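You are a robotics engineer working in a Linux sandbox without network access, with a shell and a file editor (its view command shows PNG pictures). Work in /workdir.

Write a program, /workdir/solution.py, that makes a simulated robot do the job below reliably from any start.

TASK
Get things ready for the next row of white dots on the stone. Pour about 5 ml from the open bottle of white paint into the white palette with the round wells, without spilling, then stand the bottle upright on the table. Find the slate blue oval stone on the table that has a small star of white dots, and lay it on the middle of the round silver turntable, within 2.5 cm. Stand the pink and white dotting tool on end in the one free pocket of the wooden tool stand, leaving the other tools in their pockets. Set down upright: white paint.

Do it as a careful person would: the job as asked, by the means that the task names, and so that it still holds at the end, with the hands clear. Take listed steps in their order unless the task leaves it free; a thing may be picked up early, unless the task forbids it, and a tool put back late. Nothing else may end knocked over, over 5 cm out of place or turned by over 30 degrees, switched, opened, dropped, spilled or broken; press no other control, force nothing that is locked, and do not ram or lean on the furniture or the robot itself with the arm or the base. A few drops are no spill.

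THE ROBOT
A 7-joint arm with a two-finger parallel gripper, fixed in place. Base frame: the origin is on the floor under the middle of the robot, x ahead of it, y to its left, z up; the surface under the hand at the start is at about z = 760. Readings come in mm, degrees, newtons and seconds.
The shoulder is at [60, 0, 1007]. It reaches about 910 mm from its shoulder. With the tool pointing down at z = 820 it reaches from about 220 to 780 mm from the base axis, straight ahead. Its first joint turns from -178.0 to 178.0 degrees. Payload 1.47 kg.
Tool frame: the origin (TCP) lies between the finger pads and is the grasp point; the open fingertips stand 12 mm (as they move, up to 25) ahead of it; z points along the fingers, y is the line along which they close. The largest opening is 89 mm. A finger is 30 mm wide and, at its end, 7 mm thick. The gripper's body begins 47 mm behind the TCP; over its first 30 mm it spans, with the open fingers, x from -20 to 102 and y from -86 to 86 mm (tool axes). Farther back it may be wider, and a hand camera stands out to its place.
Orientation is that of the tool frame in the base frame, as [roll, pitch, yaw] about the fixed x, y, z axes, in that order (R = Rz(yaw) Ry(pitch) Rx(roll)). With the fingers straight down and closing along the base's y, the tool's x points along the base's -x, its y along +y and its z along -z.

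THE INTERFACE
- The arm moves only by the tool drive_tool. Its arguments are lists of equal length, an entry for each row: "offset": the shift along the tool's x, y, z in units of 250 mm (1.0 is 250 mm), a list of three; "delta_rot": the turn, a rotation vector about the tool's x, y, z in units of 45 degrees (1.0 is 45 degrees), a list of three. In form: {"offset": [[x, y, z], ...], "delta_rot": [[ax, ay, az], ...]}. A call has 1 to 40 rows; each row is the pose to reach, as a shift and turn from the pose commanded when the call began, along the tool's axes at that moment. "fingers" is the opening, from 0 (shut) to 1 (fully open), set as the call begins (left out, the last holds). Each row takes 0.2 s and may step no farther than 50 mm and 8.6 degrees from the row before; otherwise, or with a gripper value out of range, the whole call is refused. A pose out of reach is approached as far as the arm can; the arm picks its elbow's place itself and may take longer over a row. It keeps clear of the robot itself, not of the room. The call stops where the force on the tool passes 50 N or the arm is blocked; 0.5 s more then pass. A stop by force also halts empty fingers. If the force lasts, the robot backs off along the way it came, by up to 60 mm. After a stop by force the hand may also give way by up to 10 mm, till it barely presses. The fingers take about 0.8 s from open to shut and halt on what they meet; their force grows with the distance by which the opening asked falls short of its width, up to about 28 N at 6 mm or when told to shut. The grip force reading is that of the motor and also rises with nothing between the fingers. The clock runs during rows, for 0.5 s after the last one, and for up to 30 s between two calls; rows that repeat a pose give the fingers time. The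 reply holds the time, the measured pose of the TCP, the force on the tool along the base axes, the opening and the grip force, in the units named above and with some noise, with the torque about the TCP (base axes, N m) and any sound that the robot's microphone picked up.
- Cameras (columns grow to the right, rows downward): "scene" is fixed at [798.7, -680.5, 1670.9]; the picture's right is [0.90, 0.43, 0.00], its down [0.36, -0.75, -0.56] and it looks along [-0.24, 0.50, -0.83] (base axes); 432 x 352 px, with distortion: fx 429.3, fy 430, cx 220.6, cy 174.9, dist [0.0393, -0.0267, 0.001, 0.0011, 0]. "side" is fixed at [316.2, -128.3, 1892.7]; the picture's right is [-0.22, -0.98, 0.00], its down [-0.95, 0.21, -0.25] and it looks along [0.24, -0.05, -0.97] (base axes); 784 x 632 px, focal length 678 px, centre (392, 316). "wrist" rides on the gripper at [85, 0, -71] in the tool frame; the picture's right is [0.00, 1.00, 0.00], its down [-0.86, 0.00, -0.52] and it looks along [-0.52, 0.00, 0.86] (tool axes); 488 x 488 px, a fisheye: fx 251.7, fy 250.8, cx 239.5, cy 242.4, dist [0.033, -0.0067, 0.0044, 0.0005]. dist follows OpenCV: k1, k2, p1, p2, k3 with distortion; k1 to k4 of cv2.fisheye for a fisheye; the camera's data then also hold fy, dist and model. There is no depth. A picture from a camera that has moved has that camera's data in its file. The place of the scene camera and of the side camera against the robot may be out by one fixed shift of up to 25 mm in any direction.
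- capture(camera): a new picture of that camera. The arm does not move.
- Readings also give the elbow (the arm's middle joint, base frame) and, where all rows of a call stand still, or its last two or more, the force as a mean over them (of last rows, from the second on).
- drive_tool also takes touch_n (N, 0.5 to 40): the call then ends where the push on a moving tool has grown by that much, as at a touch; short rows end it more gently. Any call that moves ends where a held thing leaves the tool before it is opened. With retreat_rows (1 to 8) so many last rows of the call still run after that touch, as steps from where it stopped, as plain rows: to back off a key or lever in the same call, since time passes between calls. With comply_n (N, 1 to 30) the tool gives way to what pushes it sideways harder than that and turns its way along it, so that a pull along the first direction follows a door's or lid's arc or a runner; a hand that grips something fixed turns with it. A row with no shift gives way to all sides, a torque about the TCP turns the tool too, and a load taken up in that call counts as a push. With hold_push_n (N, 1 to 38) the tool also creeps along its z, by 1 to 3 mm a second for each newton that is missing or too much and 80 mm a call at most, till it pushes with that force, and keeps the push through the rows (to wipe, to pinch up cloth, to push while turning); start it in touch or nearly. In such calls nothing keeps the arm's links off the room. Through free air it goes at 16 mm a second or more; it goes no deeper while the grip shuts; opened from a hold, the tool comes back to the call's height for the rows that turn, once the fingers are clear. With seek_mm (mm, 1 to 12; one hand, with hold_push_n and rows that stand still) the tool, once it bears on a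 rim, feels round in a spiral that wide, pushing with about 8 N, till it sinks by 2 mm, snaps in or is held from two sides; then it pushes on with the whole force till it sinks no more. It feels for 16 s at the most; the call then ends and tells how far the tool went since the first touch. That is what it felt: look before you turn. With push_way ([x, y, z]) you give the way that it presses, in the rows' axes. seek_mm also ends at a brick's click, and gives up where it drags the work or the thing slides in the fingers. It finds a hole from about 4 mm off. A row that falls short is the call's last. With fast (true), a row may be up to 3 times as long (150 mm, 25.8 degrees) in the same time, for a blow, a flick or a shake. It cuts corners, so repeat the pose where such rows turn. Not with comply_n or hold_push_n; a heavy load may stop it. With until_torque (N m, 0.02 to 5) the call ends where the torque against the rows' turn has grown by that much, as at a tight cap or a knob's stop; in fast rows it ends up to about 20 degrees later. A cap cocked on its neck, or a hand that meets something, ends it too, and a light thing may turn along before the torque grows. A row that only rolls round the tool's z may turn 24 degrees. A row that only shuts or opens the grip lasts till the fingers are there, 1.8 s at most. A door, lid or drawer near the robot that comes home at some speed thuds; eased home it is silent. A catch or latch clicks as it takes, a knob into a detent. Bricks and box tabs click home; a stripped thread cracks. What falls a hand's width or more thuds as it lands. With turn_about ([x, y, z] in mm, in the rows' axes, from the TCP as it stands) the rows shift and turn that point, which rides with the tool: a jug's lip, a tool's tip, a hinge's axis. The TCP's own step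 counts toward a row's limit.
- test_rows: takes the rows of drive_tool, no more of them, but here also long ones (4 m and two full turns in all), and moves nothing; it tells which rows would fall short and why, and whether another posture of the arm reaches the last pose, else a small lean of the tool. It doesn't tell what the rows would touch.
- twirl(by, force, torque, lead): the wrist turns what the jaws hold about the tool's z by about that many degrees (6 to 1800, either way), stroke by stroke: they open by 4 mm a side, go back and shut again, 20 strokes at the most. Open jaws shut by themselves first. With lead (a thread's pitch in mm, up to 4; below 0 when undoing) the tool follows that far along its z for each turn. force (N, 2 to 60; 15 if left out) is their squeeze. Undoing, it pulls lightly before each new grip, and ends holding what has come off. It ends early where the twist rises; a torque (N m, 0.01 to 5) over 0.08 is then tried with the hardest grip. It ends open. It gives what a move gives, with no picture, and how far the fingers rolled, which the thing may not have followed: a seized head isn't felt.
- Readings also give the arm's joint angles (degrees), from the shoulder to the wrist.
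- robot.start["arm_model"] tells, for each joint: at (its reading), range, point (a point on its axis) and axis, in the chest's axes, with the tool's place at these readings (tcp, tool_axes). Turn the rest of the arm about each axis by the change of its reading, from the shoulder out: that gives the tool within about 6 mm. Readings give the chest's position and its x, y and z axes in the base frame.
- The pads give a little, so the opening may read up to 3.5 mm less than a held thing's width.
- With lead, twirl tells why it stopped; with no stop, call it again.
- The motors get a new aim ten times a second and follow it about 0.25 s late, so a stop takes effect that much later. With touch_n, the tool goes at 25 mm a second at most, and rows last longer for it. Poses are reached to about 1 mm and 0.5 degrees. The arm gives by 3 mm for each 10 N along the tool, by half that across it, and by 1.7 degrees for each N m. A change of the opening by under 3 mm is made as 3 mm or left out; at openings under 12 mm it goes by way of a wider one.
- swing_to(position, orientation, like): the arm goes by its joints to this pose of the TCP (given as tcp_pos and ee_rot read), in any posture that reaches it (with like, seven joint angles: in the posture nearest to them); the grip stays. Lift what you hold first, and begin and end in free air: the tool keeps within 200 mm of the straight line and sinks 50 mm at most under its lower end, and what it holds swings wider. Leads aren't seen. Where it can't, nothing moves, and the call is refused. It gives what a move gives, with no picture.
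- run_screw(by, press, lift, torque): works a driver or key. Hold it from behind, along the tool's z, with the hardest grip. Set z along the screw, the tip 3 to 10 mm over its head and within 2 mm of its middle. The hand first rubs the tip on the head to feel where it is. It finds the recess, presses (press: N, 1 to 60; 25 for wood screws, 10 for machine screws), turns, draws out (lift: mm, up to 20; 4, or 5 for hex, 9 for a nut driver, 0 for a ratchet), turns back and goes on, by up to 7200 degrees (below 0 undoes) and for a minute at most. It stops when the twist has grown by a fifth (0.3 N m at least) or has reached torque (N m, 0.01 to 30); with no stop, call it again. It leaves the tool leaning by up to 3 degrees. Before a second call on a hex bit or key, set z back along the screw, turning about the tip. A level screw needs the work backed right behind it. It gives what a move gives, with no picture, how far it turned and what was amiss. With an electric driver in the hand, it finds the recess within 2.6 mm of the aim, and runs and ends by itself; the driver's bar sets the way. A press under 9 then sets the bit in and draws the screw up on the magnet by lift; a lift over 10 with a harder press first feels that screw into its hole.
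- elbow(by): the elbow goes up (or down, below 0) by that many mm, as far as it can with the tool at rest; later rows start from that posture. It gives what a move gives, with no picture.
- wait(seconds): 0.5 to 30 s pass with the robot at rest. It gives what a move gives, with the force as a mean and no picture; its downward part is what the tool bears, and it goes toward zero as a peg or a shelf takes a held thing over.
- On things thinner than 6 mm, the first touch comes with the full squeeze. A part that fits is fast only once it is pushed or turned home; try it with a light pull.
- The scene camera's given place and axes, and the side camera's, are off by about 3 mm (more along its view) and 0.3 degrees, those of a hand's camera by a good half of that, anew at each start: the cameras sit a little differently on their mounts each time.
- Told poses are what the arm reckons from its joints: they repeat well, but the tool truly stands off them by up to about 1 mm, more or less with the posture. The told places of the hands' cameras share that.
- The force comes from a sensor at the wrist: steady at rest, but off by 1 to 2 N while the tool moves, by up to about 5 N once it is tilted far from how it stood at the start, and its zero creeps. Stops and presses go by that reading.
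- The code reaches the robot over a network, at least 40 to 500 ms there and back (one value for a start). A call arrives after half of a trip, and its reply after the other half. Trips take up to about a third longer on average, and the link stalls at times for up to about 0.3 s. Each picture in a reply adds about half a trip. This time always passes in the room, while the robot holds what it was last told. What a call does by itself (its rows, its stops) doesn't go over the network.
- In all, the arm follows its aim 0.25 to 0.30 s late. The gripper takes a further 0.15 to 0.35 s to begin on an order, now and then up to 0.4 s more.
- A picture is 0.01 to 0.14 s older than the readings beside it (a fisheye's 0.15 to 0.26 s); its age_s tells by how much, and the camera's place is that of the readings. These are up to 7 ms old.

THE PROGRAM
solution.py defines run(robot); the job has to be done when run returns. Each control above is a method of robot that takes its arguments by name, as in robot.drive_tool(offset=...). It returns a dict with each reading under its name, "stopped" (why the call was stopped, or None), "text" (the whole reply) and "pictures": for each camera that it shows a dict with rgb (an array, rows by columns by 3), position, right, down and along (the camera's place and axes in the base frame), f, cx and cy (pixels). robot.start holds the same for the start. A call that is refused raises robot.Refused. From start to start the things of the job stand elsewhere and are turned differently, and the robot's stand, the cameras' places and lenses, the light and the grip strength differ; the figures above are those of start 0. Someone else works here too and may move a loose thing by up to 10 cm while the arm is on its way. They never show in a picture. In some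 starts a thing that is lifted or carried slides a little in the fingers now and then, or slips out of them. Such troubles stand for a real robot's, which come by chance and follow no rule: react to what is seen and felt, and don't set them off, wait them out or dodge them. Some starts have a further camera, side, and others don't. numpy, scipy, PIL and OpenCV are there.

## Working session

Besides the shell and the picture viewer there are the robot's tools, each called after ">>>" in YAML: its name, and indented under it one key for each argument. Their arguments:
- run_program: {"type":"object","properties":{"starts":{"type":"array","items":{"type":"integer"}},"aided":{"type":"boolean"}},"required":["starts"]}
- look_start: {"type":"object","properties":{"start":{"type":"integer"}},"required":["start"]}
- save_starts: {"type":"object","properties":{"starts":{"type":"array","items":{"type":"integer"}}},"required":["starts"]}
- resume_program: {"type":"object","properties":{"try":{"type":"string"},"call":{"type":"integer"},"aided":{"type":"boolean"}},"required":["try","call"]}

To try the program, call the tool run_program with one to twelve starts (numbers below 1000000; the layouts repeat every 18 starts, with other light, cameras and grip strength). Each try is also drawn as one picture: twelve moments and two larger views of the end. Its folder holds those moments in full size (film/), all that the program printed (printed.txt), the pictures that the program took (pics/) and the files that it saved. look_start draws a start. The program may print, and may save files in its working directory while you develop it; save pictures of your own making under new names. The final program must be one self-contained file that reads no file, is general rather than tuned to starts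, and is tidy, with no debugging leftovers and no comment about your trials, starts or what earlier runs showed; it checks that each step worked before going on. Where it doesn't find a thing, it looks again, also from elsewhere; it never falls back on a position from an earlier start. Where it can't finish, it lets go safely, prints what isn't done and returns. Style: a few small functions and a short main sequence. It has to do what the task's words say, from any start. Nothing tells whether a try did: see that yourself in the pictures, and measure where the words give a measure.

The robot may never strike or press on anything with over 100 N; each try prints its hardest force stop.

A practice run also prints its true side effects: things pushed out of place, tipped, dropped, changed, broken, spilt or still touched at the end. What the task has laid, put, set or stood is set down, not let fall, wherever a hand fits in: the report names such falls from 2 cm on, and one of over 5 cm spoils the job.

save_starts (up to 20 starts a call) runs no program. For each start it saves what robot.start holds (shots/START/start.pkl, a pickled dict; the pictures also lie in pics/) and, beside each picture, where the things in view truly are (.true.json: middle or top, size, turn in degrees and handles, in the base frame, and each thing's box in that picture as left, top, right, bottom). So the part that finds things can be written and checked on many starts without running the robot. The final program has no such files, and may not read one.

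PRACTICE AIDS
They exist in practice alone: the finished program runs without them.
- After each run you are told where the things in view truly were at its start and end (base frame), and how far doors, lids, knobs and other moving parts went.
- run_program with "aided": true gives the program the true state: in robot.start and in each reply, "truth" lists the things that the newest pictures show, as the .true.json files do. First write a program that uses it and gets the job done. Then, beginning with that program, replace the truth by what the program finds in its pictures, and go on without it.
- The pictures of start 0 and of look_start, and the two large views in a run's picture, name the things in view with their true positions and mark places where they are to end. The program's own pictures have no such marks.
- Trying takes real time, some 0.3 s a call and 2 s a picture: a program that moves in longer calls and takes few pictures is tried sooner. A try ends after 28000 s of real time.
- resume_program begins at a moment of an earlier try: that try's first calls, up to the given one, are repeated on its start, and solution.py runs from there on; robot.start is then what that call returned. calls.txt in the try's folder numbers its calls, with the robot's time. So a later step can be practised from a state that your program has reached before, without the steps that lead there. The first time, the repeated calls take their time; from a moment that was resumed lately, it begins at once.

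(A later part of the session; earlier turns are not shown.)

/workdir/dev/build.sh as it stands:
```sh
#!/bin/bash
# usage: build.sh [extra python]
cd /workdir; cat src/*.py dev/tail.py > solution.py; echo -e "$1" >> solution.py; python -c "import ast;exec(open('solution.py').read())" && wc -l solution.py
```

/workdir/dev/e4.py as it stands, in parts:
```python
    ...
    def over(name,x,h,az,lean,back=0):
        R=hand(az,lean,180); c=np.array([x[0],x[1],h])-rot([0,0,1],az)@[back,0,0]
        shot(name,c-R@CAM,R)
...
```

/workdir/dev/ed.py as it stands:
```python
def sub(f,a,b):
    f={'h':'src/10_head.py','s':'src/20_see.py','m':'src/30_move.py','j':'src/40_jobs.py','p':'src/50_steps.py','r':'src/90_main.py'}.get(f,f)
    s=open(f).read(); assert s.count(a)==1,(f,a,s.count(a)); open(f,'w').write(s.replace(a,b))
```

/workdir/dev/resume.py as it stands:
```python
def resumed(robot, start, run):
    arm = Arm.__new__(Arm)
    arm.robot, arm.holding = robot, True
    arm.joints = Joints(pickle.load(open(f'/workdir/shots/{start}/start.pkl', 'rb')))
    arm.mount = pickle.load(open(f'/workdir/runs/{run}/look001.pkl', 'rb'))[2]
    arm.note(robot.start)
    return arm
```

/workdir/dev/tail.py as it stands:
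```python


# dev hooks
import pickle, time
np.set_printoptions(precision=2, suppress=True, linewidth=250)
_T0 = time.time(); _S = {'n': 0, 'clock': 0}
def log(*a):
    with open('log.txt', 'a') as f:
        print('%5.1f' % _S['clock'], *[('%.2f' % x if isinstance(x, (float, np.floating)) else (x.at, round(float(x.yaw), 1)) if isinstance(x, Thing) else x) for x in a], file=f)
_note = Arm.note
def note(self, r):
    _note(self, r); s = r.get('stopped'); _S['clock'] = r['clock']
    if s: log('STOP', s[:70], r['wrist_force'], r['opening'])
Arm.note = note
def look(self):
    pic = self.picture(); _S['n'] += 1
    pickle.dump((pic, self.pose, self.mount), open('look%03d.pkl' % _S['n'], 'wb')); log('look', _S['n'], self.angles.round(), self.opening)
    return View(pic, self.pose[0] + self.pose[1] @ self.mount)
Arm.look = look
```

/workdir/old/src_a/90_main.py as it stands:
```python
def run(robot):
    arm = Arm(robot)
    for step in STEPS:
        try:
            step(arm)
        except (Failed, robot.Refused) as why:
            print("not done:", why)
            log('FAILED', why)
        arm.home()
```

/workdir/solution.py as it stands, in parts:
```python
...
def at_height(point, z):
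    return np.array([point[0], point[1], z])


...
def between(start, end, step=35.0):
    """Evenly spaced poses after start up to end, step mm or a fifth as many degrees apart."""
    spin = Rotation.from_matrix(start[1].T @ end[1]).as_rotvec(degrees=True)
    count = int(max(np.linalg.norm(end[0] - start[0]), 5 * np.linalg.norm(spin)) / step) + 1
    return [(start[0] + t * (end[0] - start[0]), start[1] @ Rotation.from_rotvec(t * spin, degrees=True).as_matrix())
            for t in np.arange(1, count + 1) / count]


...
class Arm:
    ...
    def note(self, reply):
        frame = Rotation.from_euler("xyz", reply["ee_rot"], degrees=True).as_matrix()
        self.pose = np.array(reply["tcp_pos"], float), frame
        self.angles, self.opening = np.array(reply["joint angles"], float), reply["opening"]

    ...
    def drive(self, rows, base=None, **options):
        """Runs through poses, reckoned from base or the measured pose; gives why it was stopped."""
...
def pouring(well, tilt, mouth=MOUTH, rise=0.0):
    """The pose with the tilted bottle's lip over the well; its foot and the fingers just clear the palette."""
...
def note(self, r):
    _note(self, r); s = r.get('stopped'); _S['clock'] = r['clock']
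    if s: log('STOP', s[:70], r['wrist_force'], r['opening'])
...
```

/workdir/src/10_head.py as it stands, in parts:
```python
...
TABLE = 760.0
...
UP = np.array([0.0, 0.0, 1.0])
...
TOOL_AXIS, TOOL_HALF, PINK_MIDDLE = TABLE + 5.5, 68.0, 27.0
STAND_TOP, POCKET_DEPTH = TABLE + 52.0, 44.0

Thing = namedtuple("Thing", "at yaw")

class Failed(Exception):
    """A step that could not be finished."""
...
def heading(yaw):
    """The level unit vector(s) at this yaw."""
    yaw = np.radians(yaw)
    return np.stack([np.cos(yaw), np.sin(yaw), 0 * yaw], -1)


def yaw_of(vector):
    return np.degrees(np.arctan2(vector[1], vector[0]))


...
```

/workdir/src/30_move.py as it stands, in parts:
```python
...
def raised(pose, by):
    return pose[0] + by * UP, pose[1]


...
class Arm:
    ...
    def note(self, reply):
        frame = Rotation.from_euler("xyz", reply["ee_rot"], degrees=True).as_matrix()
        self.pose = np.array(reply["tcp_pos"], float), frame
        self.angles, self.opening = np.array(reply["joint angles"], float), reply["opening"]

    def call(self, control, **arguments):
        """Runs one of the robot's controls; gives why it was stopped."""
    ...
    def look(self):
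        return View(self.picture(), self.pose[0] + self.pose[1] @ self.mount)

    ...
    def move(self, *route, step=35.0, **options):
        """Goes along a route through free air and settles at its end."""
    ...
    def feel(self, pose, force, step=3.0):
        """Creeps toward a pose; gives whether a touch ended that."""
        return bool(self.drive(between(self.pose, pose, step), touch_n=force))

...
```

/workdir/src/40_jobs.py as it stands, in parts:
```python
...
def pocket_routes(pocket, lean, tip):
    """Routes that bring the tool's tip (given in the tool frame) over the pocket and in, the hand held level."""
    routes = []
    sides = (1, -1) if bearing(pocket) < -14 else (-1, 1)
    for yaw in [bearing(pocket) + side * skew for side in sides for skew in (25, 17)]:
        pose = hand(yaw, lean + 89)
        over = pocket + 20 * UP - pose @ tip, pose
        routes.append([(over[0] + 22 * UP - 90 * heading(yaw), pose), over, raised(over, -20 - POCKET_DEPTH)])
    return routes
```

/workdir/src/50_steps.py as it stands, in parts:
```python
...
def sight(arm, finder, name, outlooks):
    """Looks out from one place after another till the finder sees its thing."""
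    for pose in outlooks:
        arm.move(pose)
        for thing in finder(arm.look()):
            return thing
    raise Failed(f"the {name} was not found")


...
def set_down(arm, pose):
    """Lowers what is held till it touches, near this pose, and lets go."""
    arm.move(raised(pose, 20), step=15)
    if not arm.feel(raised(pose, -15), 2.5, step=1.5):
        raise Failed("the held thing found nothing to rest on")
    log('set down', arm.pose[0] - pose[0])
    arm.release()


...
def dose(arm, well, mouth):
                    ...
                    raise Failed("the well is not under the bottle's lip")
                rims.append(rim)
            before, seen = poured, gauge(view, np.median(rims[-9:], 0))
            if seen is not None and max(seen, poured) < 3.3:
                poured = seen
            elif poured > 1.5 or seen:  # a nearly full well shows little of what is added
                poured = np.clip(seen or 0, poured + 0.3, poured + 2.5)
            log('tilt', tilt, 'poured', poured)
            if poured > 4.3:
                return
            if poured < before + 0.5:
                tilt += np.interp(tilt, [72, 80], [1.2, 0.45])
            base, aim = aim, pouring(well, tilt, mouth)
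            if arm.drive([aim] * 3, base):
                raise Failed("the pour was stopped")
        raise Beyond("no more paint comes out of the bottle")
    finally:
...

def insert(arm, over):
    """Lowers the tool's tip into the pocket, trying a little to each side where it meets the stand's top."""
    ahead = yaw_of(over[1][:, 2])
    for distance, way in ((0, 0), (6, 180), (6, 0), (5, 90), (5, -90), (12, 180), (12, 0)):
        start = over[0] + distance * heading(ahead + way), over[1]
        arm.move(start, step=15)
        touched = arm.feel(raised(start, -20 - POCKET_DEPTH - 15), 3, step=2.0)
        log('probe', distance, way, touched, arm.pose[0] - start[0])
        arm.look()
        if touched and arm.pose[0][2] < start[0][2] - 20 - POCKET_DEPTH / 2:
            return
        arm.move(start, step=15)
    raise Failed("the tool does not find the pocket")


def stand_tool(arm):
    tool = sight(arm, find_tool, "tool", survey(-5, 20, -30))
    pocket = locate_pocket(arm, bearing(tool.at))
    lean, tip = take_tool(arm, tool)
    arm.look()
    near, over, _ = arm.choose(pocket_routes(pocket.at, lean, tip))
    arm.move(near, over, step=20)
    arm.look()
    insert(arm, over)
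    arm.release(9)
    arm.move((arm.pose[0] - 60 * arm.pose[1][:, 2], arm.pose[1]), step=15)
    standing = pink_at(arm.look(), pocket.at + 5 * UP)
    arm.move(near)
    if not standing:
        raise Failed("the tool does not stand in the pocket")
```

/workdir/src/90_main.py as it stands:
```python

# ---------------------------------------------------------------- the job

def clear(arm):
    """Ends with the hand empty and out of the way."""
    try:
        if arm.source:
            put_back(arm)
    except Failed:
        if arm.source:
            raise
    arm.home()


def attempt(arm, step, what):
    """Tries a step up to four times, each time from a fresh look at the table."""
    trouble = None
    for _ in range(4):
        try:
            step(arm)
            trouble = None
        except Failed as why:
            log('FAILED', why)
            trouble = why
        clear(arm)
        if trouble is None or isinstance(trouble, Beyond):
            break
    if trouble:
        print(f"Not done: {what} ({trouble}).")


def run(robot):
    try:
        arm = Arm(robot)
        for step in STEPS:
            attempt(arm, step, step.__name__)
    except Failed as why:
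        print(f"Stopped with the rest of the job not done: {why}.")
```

View /workdir/v/m.png

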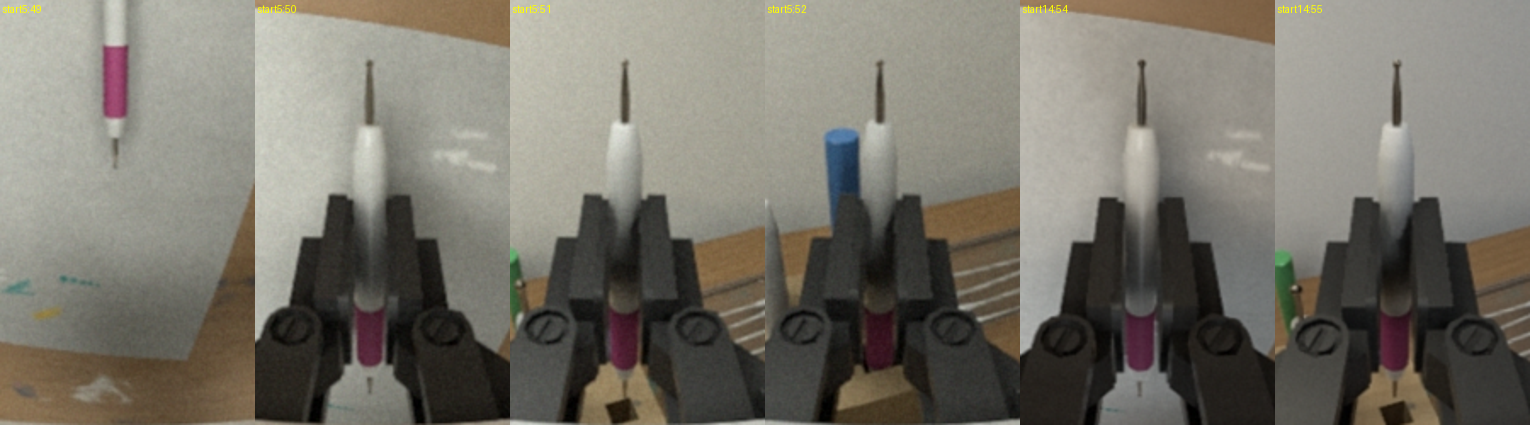

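```bash
cd /workdir; for d in runs/02[67]*; do echo $d $(grep "free pocket" $d/log.txt | cut -c19-45) $(grep -B1 probe $d/log.txt | grep -o -E "\[[^]]*\]" ); done
cp solution.py old/sol_027.py
cat > dev/x5.py <<'E'
def run(robot):
    """practice only: empty the bottle on the table"""
    arm = resumed(robot, START, RUN); arm.source = None
    spot = at_height(SPOT, 772.5)
    arm.drive(between(arm.pose, pouring(spot, 55, rise=90)))
    arm.drive(between(arm.pose, pouring(spot, 125, rise=90), 15))
    arm.note(robot.wait(seconds=20))
E
cat > dev/dump.sh <<'E'
#!/bin/bash
# dump.sh RUN LAYOUT x,y
cd /workdir; dev/build.sh "$(cat dev/resume.py dev/x5.py)\nRUN='$1';START=$2;SPOT=($3)"
E
chmod +x dev/dump.sh; dev/dump.sh 027_start5 5 690,150
```

```text
runs/026_start0 (array([ 863.25, -258.14, [-0.4, 0.1, 1.5] [ 0.41 -0.19 -63.44]
runs/026_start1 (array([912.15, -7.77, 812
runs/026_start2 (array([ 861.89, -157.54, [0.7, 0.1, -1.9] [ 0.68 -0.55 -65.42]
runs/026_start3 (array([861.26, 91.25, 812 [0.2, 0.4, 1.4] [ -0.08 0.19 -66.06]
runs/026_start4 (array([ 862.93, -157.92, [0.8, 0.5, 1.0] [ 0.13 -0.19 -65.38]
runs/026_start6 (array([862.38, -7.54, 812 [0.3, 0.0, 0.9] [ 1.3 -0.77 -65.06]
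runs/027_start1 (array([912.35, -8.08, 812 [0.2, 1.1, -0.1] [ 0.41 -0.62 -65.41]
runs/027_start13 (array([862.15, 92.19, 812 [1.1, -1.2, 1.6] [ 0.72 0.04 -65.07]
runs/027_start14 (array([912.14, 92.8 , 812 [-0.6, -0.5, 1.4] [ 0.31 -0.36 -64.9 ]
runs/027_start5 (array([911.74, 91.15, 812 [-0.6, 3.5, 1.1] [ 0.63 -0.68 -46.01]
910 solution.py
```

>>> resume_program:
  try: "027_start5"
  call: 22
  aided: true

```text
start 5: the program ran to its end; ended at 68 s after 3 calls; force stops 0; side effects: paint white tipped; spilled 30 ml or g; paint white is still touched; something was spilt; picture: runs/028_start5/film.png
truly, at the start (base frame, mm): white paint bottle middle [368.0, 210.0, 810.0], turned 5.0 degrees; paint palette middle [563.0, 359.0, 766.0], turned -176.0 degrees; craft table top [670.0, 200.0, 760.0], turned -90.0 degrees; slate blue oval stone middle [710.0, 342.0, 770.0], turned -87.0 degrees; turntable top top [630.0, -70.0, 793.0], turned -90.0 degrees; pink and white dotting tool middle [753.0, 144.0, 766.0], turned 4.0 degrees; free tool stand pocket top [912.0, 92.0, 768.0], turned -90.0 degrees; turntable plate middle [630.0, -70.0, 788.0], turned to -0.0 degrees (shut 0.0, open 360.0); black round stone middle [600.0, -230.0, 770.0], turned -82.0 degrees; teal oval stone middle [595.0, -330.0, 769.0], turned -10.0 degrees; varnish brush middle [675.0, -300.0, 765.0], turned 91.0 degrees
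truly, at the end (base frame, mm): white paint bottle middle [693.0, 111.0, 902.0], turned 33.0 degrees; paint palette middle [563.0, 359.0, 766.0], turned -176.0 degrees; craft table top [670.0, 200.0, 760.0], turned -90.0 degrees; slate blue oval stone middle [710.0, 342.0, 770.0], turned -87.0 degrees; turntable top top [630.0, -70.0, 793.0], turned -90.0 degrees; pink and white dotting tool middle [753.0, 144.0, 766.0], turned 5.0 degrees; free tool stand pocket top [912.0, 92.0, 768.0], turned -90.0 degrees; paper towel middle [688.0, 212.0, 760.0], its own corners [[557.0, 360.0, 760.0], [540.0, 81.0, 760.0], [819.0, 63.0, 760.0], [837.0, 343.0, 760.0]], 100% lying open; cotton swab middle [691.0, 15.0, 762.0], turned -100.0 degrees; cotton swab middle [713.0, 15.0, 762.0], turned -93.0 degrees; cotton swab middle [735.0, 15.0, 762.0], turned -86.0 degrees; rinsing water cup middle [800.0, -35.0, 798.0], turned -90.0 degrees; turntable plate middle [630.0, -70.0, 788.0], turned to -0.0 degrees (shut 0.0, open 360.0); green and white dotting tool middle [914.0, 124.0, 836.0], turned -43.0 degrees; purple and white dotting tool middle [914.0, 158.0, 836.0], turned -43.0 degrees; painting turntable middle [630.0, -70.0, 770.0], turned -90.0 degrees
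truly, parts that move: turntable plate turns from 0 (shut) to 360 (open) degrees: -0 at the start, -0 to -0 on the way, -0 at the end
```

>>> resume_program:
  try: "027_start5"
  call: 80
  aided: true

```text
start 5: the program ran to its end; ended at 118 s after 3 calls; force stops 0; side effects: paint white tipped; spilled 26 ml or g; paint white is still touched; something was spilt; picture: runs/029_start5/film.png
truly, at the start (base frame, mm): white paint bottle middle [368.0, 210.0, 810.0], turned 5.0 degrees; paint palette middle [563.0, 359.0, 766.0], turned -176.0 degrees; craft table top [670.0, 200.0, 760.0], turned -90.0 degrees; slate blue oval stone middle [710.0, 342.0, 770.0], turned -87.0 degrees; turntable top top [630.0, -70.0, 793.0], turned -90.0 degrees; pink and white dotting tool middle [753.0, 144.0, 766.0], turned 4.0 degrees; free tool stand pocket top [912.0, 92.0, 768.0], turned -90.0 degrees; turntable plate middle [630.0, -70.0, 788.0], turned to -0.0 degrees (shut 0.0, open 360.0); black round stone middle [600.0, -230.0, 770.0], turned -82.0 degrees; teal oval stone middle [595.0, -330.0, 769.0], turned -10.0 degrees; varnish brush middle [675.0, -300.0, 765.0], turned 91.0 degrees
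truly, at the end (base frame, mm): white paint bottle middle [693.0, 110.0, 902.0], turned 33.0 degrees; paint palette middle [563.0, 359.0, 766.0], turned -176.0 degrees; craft table top [670.0, 200.0, 760.0], turned -90.0 degrees; slate blue oval stone middle [710.0, 342.0, 770.0], turned -87.0 degrees; turntable top top [630.0, -70.0, 793.0], turned -90.0 degrees; pink and white dotting tool middle [753.0, 144.0, 766.0], turned 5.0 degrees; free tool stand pocket top [912.0, 92.0, 768.0], turned -90.0 degrees; paper towel middle [688.0, 212.0, 760.0], its own corners [[557.0, 360.0, 760.0], [540.0, 81.0, 760.0], [819.0, 63.0, 760.0], [837.0, 343.0, 760.0]], 100% lying open; cotton swab middle [691.0, 15.0, 762.0], turned -100.0 degrees; cotton swab middle [713.0, 15.0, 762.0], turned -93.0 degrees; cotton swab middle [735.0, 15.0, 762.0], turned -86.0 degrees; rinsing water cup middle [800.0, -35.0, 798.0], turned -90.0 degrees; turntable plate middle [630.0, -70.0, 788.0], turned to -0.0 degrees (shut 0.0, open 360.0); green and white dotting tool middle [914.0, 124.0, 836.0], turned -43.0 degrees; purple and white dotting tool middle [914.0, 158.0, 836.0], turned -43.0 degrees; painting turntable middle [630.0, -70.0, 770.0], turned -90.0 degrees
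truly, parts that move: turntable plate turns from 0 (shut) to 360 (open) degrees: -0 at the start, -0 to -0 on the way, -0 at the end
```

```bash
cd /workdir; ls runs | tail -4; dev/dump.sh 027_start14 14 690,150
```

```text
027_start14
027_start5
028_start5
029_start5
910 solution.py
```

>>> resume_program:
  try: "027_start14"
  call: 25
  aided: true

```text
start 14: the program ran to its end; ended at 76 s after 3 calls; force stops 0; side effects: paint white tipped; spilled 31 ml or g; paint white is still touched; something was spilt; picture: runs/030_start14/film.png
truly, at the start (base frame, mm): white paint bottle middle [360.0, 503.0, 810.0], turned -47.0 degrees; paint palette middle [579.0, 312.0, 767.0], turned -29.0 degrees; craft table top [670.0, 200.0, 760.0], turned -90.0 degrees; slate blue oval stone middle [727.0, 267.0, 770.0], turned -87.0 degrees; turntable top top [630.0, -70.0, 793.0], turned -90.0 degrees; pink and white dotting tool middle [753.0, 144.0, 766.0], turned 4.0 degrees; free tool stand pocket top [912.0, 92.0, 768.0], turned -90.0 degrees; turntable plate middle [630.0, -70.0, 788.0], turned to -0.0 degrees (shut 0.0, open 360.0)
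truly, at the end (base frame, mm): white paint bottle middle [693.0, 111.0, 903.0], turned 95.0 degrees; paint palette middle [579.0, 312.0, 767.0], turned -29.0 degrees; craft table top [670.0, 200.0, 760.0], turned -90.0 degrees; slate blue oval stone middle [727.0, 267.0, 770.0], turned -87.0 degrees; turntable top top [630.0, -70.0, 793.0], turned -90.0 degrees; pink and white dotting tool middle [753.0, 141.0, 766.0], turned 5.0 degrees; free tool stand pocket top [912.0, 92.0, 768.0], turned -90.0 degrees; paper towel middle [688.0, 212.0, 760.0], its own corners [[557.0, 360.0, 760.0], [540.0, 81.0, 760.0], [819.0, 63.0, 760.0], [837.0, 343.0, 760.0]], 100% lying open; cotton swab middle [691.0, 15.0, 762.0], turned -100.0 degrees; cotton swab middle [713.0, 15.0, 762.0], turned -93.0 degrees; cotton swab middle [735.0, 15.0, 762.0], turned -86.0 degrees; rinsing water cup middle [800.0, -35.0, 798.0], turned -90.0 degrees; turntable plate middle [630.0, -70.0, 788.0], turned to -0.0 degrees (shut 0.0, open 360.0); green and white dotting tool middle [914.0, 124.0, 836.0], turned -43.0 degrees; purple and white dotting tool middle [914.0, 158.0, 836.0], turned -43.0 degrees; painting turntable middle [630.0, -70.0, 770.0], turned -90.0 degrees
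truly, parts that move: turntable plate turns from 0 (shut) to 360 (open) degrees: -0 at the start, -0 to -0 on the way, -0 at the end
```

>>> resume_program:
  try: "027_start14"
  call: 87
  aided: true

```text
start 14: the program ran to its end; ended at 135 s after 3 calls; force stops 0; side effects: paint white tipped; spilled 26 ml or g; paint white is still touched; something was spilt; picture: runs/031_start14/film.png
truly, at the start (base frame, mm): white paint bottle middle [360.0, 503.0, 810.0], turned -47.0 degrees; paint palette middle [579.0, 312.0, 767.0], turned -29.0 degrees; craft table top [670.0, 200.0, 760.0], turned -90.0 degrees; slate blue oval stone middle [727.0, 267.0, 770.0], turned -87.0 degrees; turntable top top [630.0, -70.0, 793.0], turned -90.0 degrees; pink and white dotting tool middle [753.0, 144.0, 766.0], turned 4.0 degrees; free tool stand pocket top [912.0, 92.0, 768.0], turned -90.0 degrees; turntable plate middle [630.0, -70.0, 788.0], turned to -0.0 degrees (shut 0.0, open 360.0)
truly, at the end (base frame, mm): white paint bottle middle [693.0, 111.0, 903.0], turned 95.0 degrees; paint palette middle [579.0, 312.0, 767.0], turned -29.0 degrees; craft table top [670.0, 200.0, 760.0], turned -90.0 degrees; slate blue oval stone middle [727.0, 267.0, 770.0], turned -87.0 degrees; turntable top top [630.0, -70.0, 793.0], turned -90.0 degrees; pink and white dotting tool middle [753.0, 144.0, 766.0], turned 5.0 degrees; free tool stand pocket top [912.0, 92.0, 768.0], turned -90.0 degrees; paper towel middle [688.0, 212.0, 760.0], its own corners [[557.0, 360.0, 760.0], [540.0, 81.0, 760.0], [819.0, 63.0, 760.0], [837.0, 343.0, 760.0]], 100% lying open; cotton swab middle [691.0, 15.0, 762.0], turned -100.0 degrees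; cotton swab middle [713.0, 15.0, 762.0], turned -93.0 degrees; cotton swab middle [735.0, 15.0, 762.0], turned -86.0 degrees; rinsing water cup middle [800.0, -35.0, 798.0], turned -90.0 degrees; turntable plate middle [630.0, -70.0, 788.0], turned to -0.0 degrees (shut 0.0, open 360.0); green and white dotting tool middle [914.0, 124.0, 836.0], turned -43.0 degrees; purple and white dotting tool middle [914.0, 158.0, 836.0], turned -43.0 degrees; painting turntable middle [630.0, -70.0, 770.0], turned -90.0 degrees
truly, parts that move: turntable plate turns from 0 (shut) to 360 (open) degrees: -0 at the start, -0 to -0 on the way, -0 at the end
```

```bash
cd /workdir; python - <<'E'
exec(open('dev/ed.py').read())
s=open('src/50_steps.py').read()
a,b=s.index('def insert'),s.index('def stand_tool')
s=s[:a]+'''def insert(arm, over):
    """Lowers the tool to the pocket's floor; gives way where it rubs a wall and tries beside where it meets the top."""
    aim, pose = over
    for distance, way in ((4, 180), (4, 0), (4, 90), (4, -90), (9, 180), (9, 0), (14, 180), (14, 0), (0, 0)):
        arm.move((aim, pose), step=15)
        unloaded = arm.force
        touched = arm.feel((at_height(aim, STAND_TOP + over[0][2] - STAND_TOP - HOVER - POCKET_DEPTH - 15), pose), 3, step=2.0)
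        rub = at_height(arm.force - unloaded, 0)
        log('probe', aim - over[0], touched, arm.pose[0][2] - aim[2] + HOVER, arm.force - unloaded)
        arm.look()  # dev
        if touched and arm.pose[0][2] < aim[2] - HOVER - 0.75 * POCKET_DEPTH:
            return
        arm.move((aim, pose), step=15)
        if np.linalg.norm(rub) > 1.5:
            aim = aim + 2 * heading(yaw_of(rub))
        else:
            aim = over[0] + distance * heading(yaw_of(pose[:, 2]) + way)
    raise Failed("the tool does not find the pocket")


'''.replace("(at_height(aim, STAND_TOP + over[0][2] - STAND_TOP - HOVER - POCKET_DEPTH - 15), pose)","raised((aim, pose), -HOVER - POCKET_DEPTH - 15)")+s[b:]
open('src/50_steps.py','w').write(s)
sub('p','''    arm.look()
    near''','''    arm.look()  # dev
    near''')
sub('p','''    arm.look()
    insert''','''    arm.look()  # dev
    insert''')
sub('p','poured > 4.3','poured > 4.5')
sub('j','pocket + 20 * UP','pocket + HOVER * UP')
sub('j','-20 - POCKET_DEPTH','-HOVER - POCKET_DEPTH')
sub('h','''POCKET_DEPTH = TABLE + 52.0, 44.0
''','''POCKET_DEPTH = TABLE + 52.0, 44.0
HOVER = 20.0  # how far over its place a held thing begins to feel its way down
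''')
sub('p','arm.move(raised(pose, 20), step=15)','arm.move(raised(pose, HOVER), step=15)')
sub('m','''reply["opening"]
''','''reply["opening"]
        self.force = np.array(reply["wrist_force"], float)
''')
E
dev/build.sh "STEPS=[pour_paint,lay_stone,stand_tool]"
```

```text
903 solution.py
```

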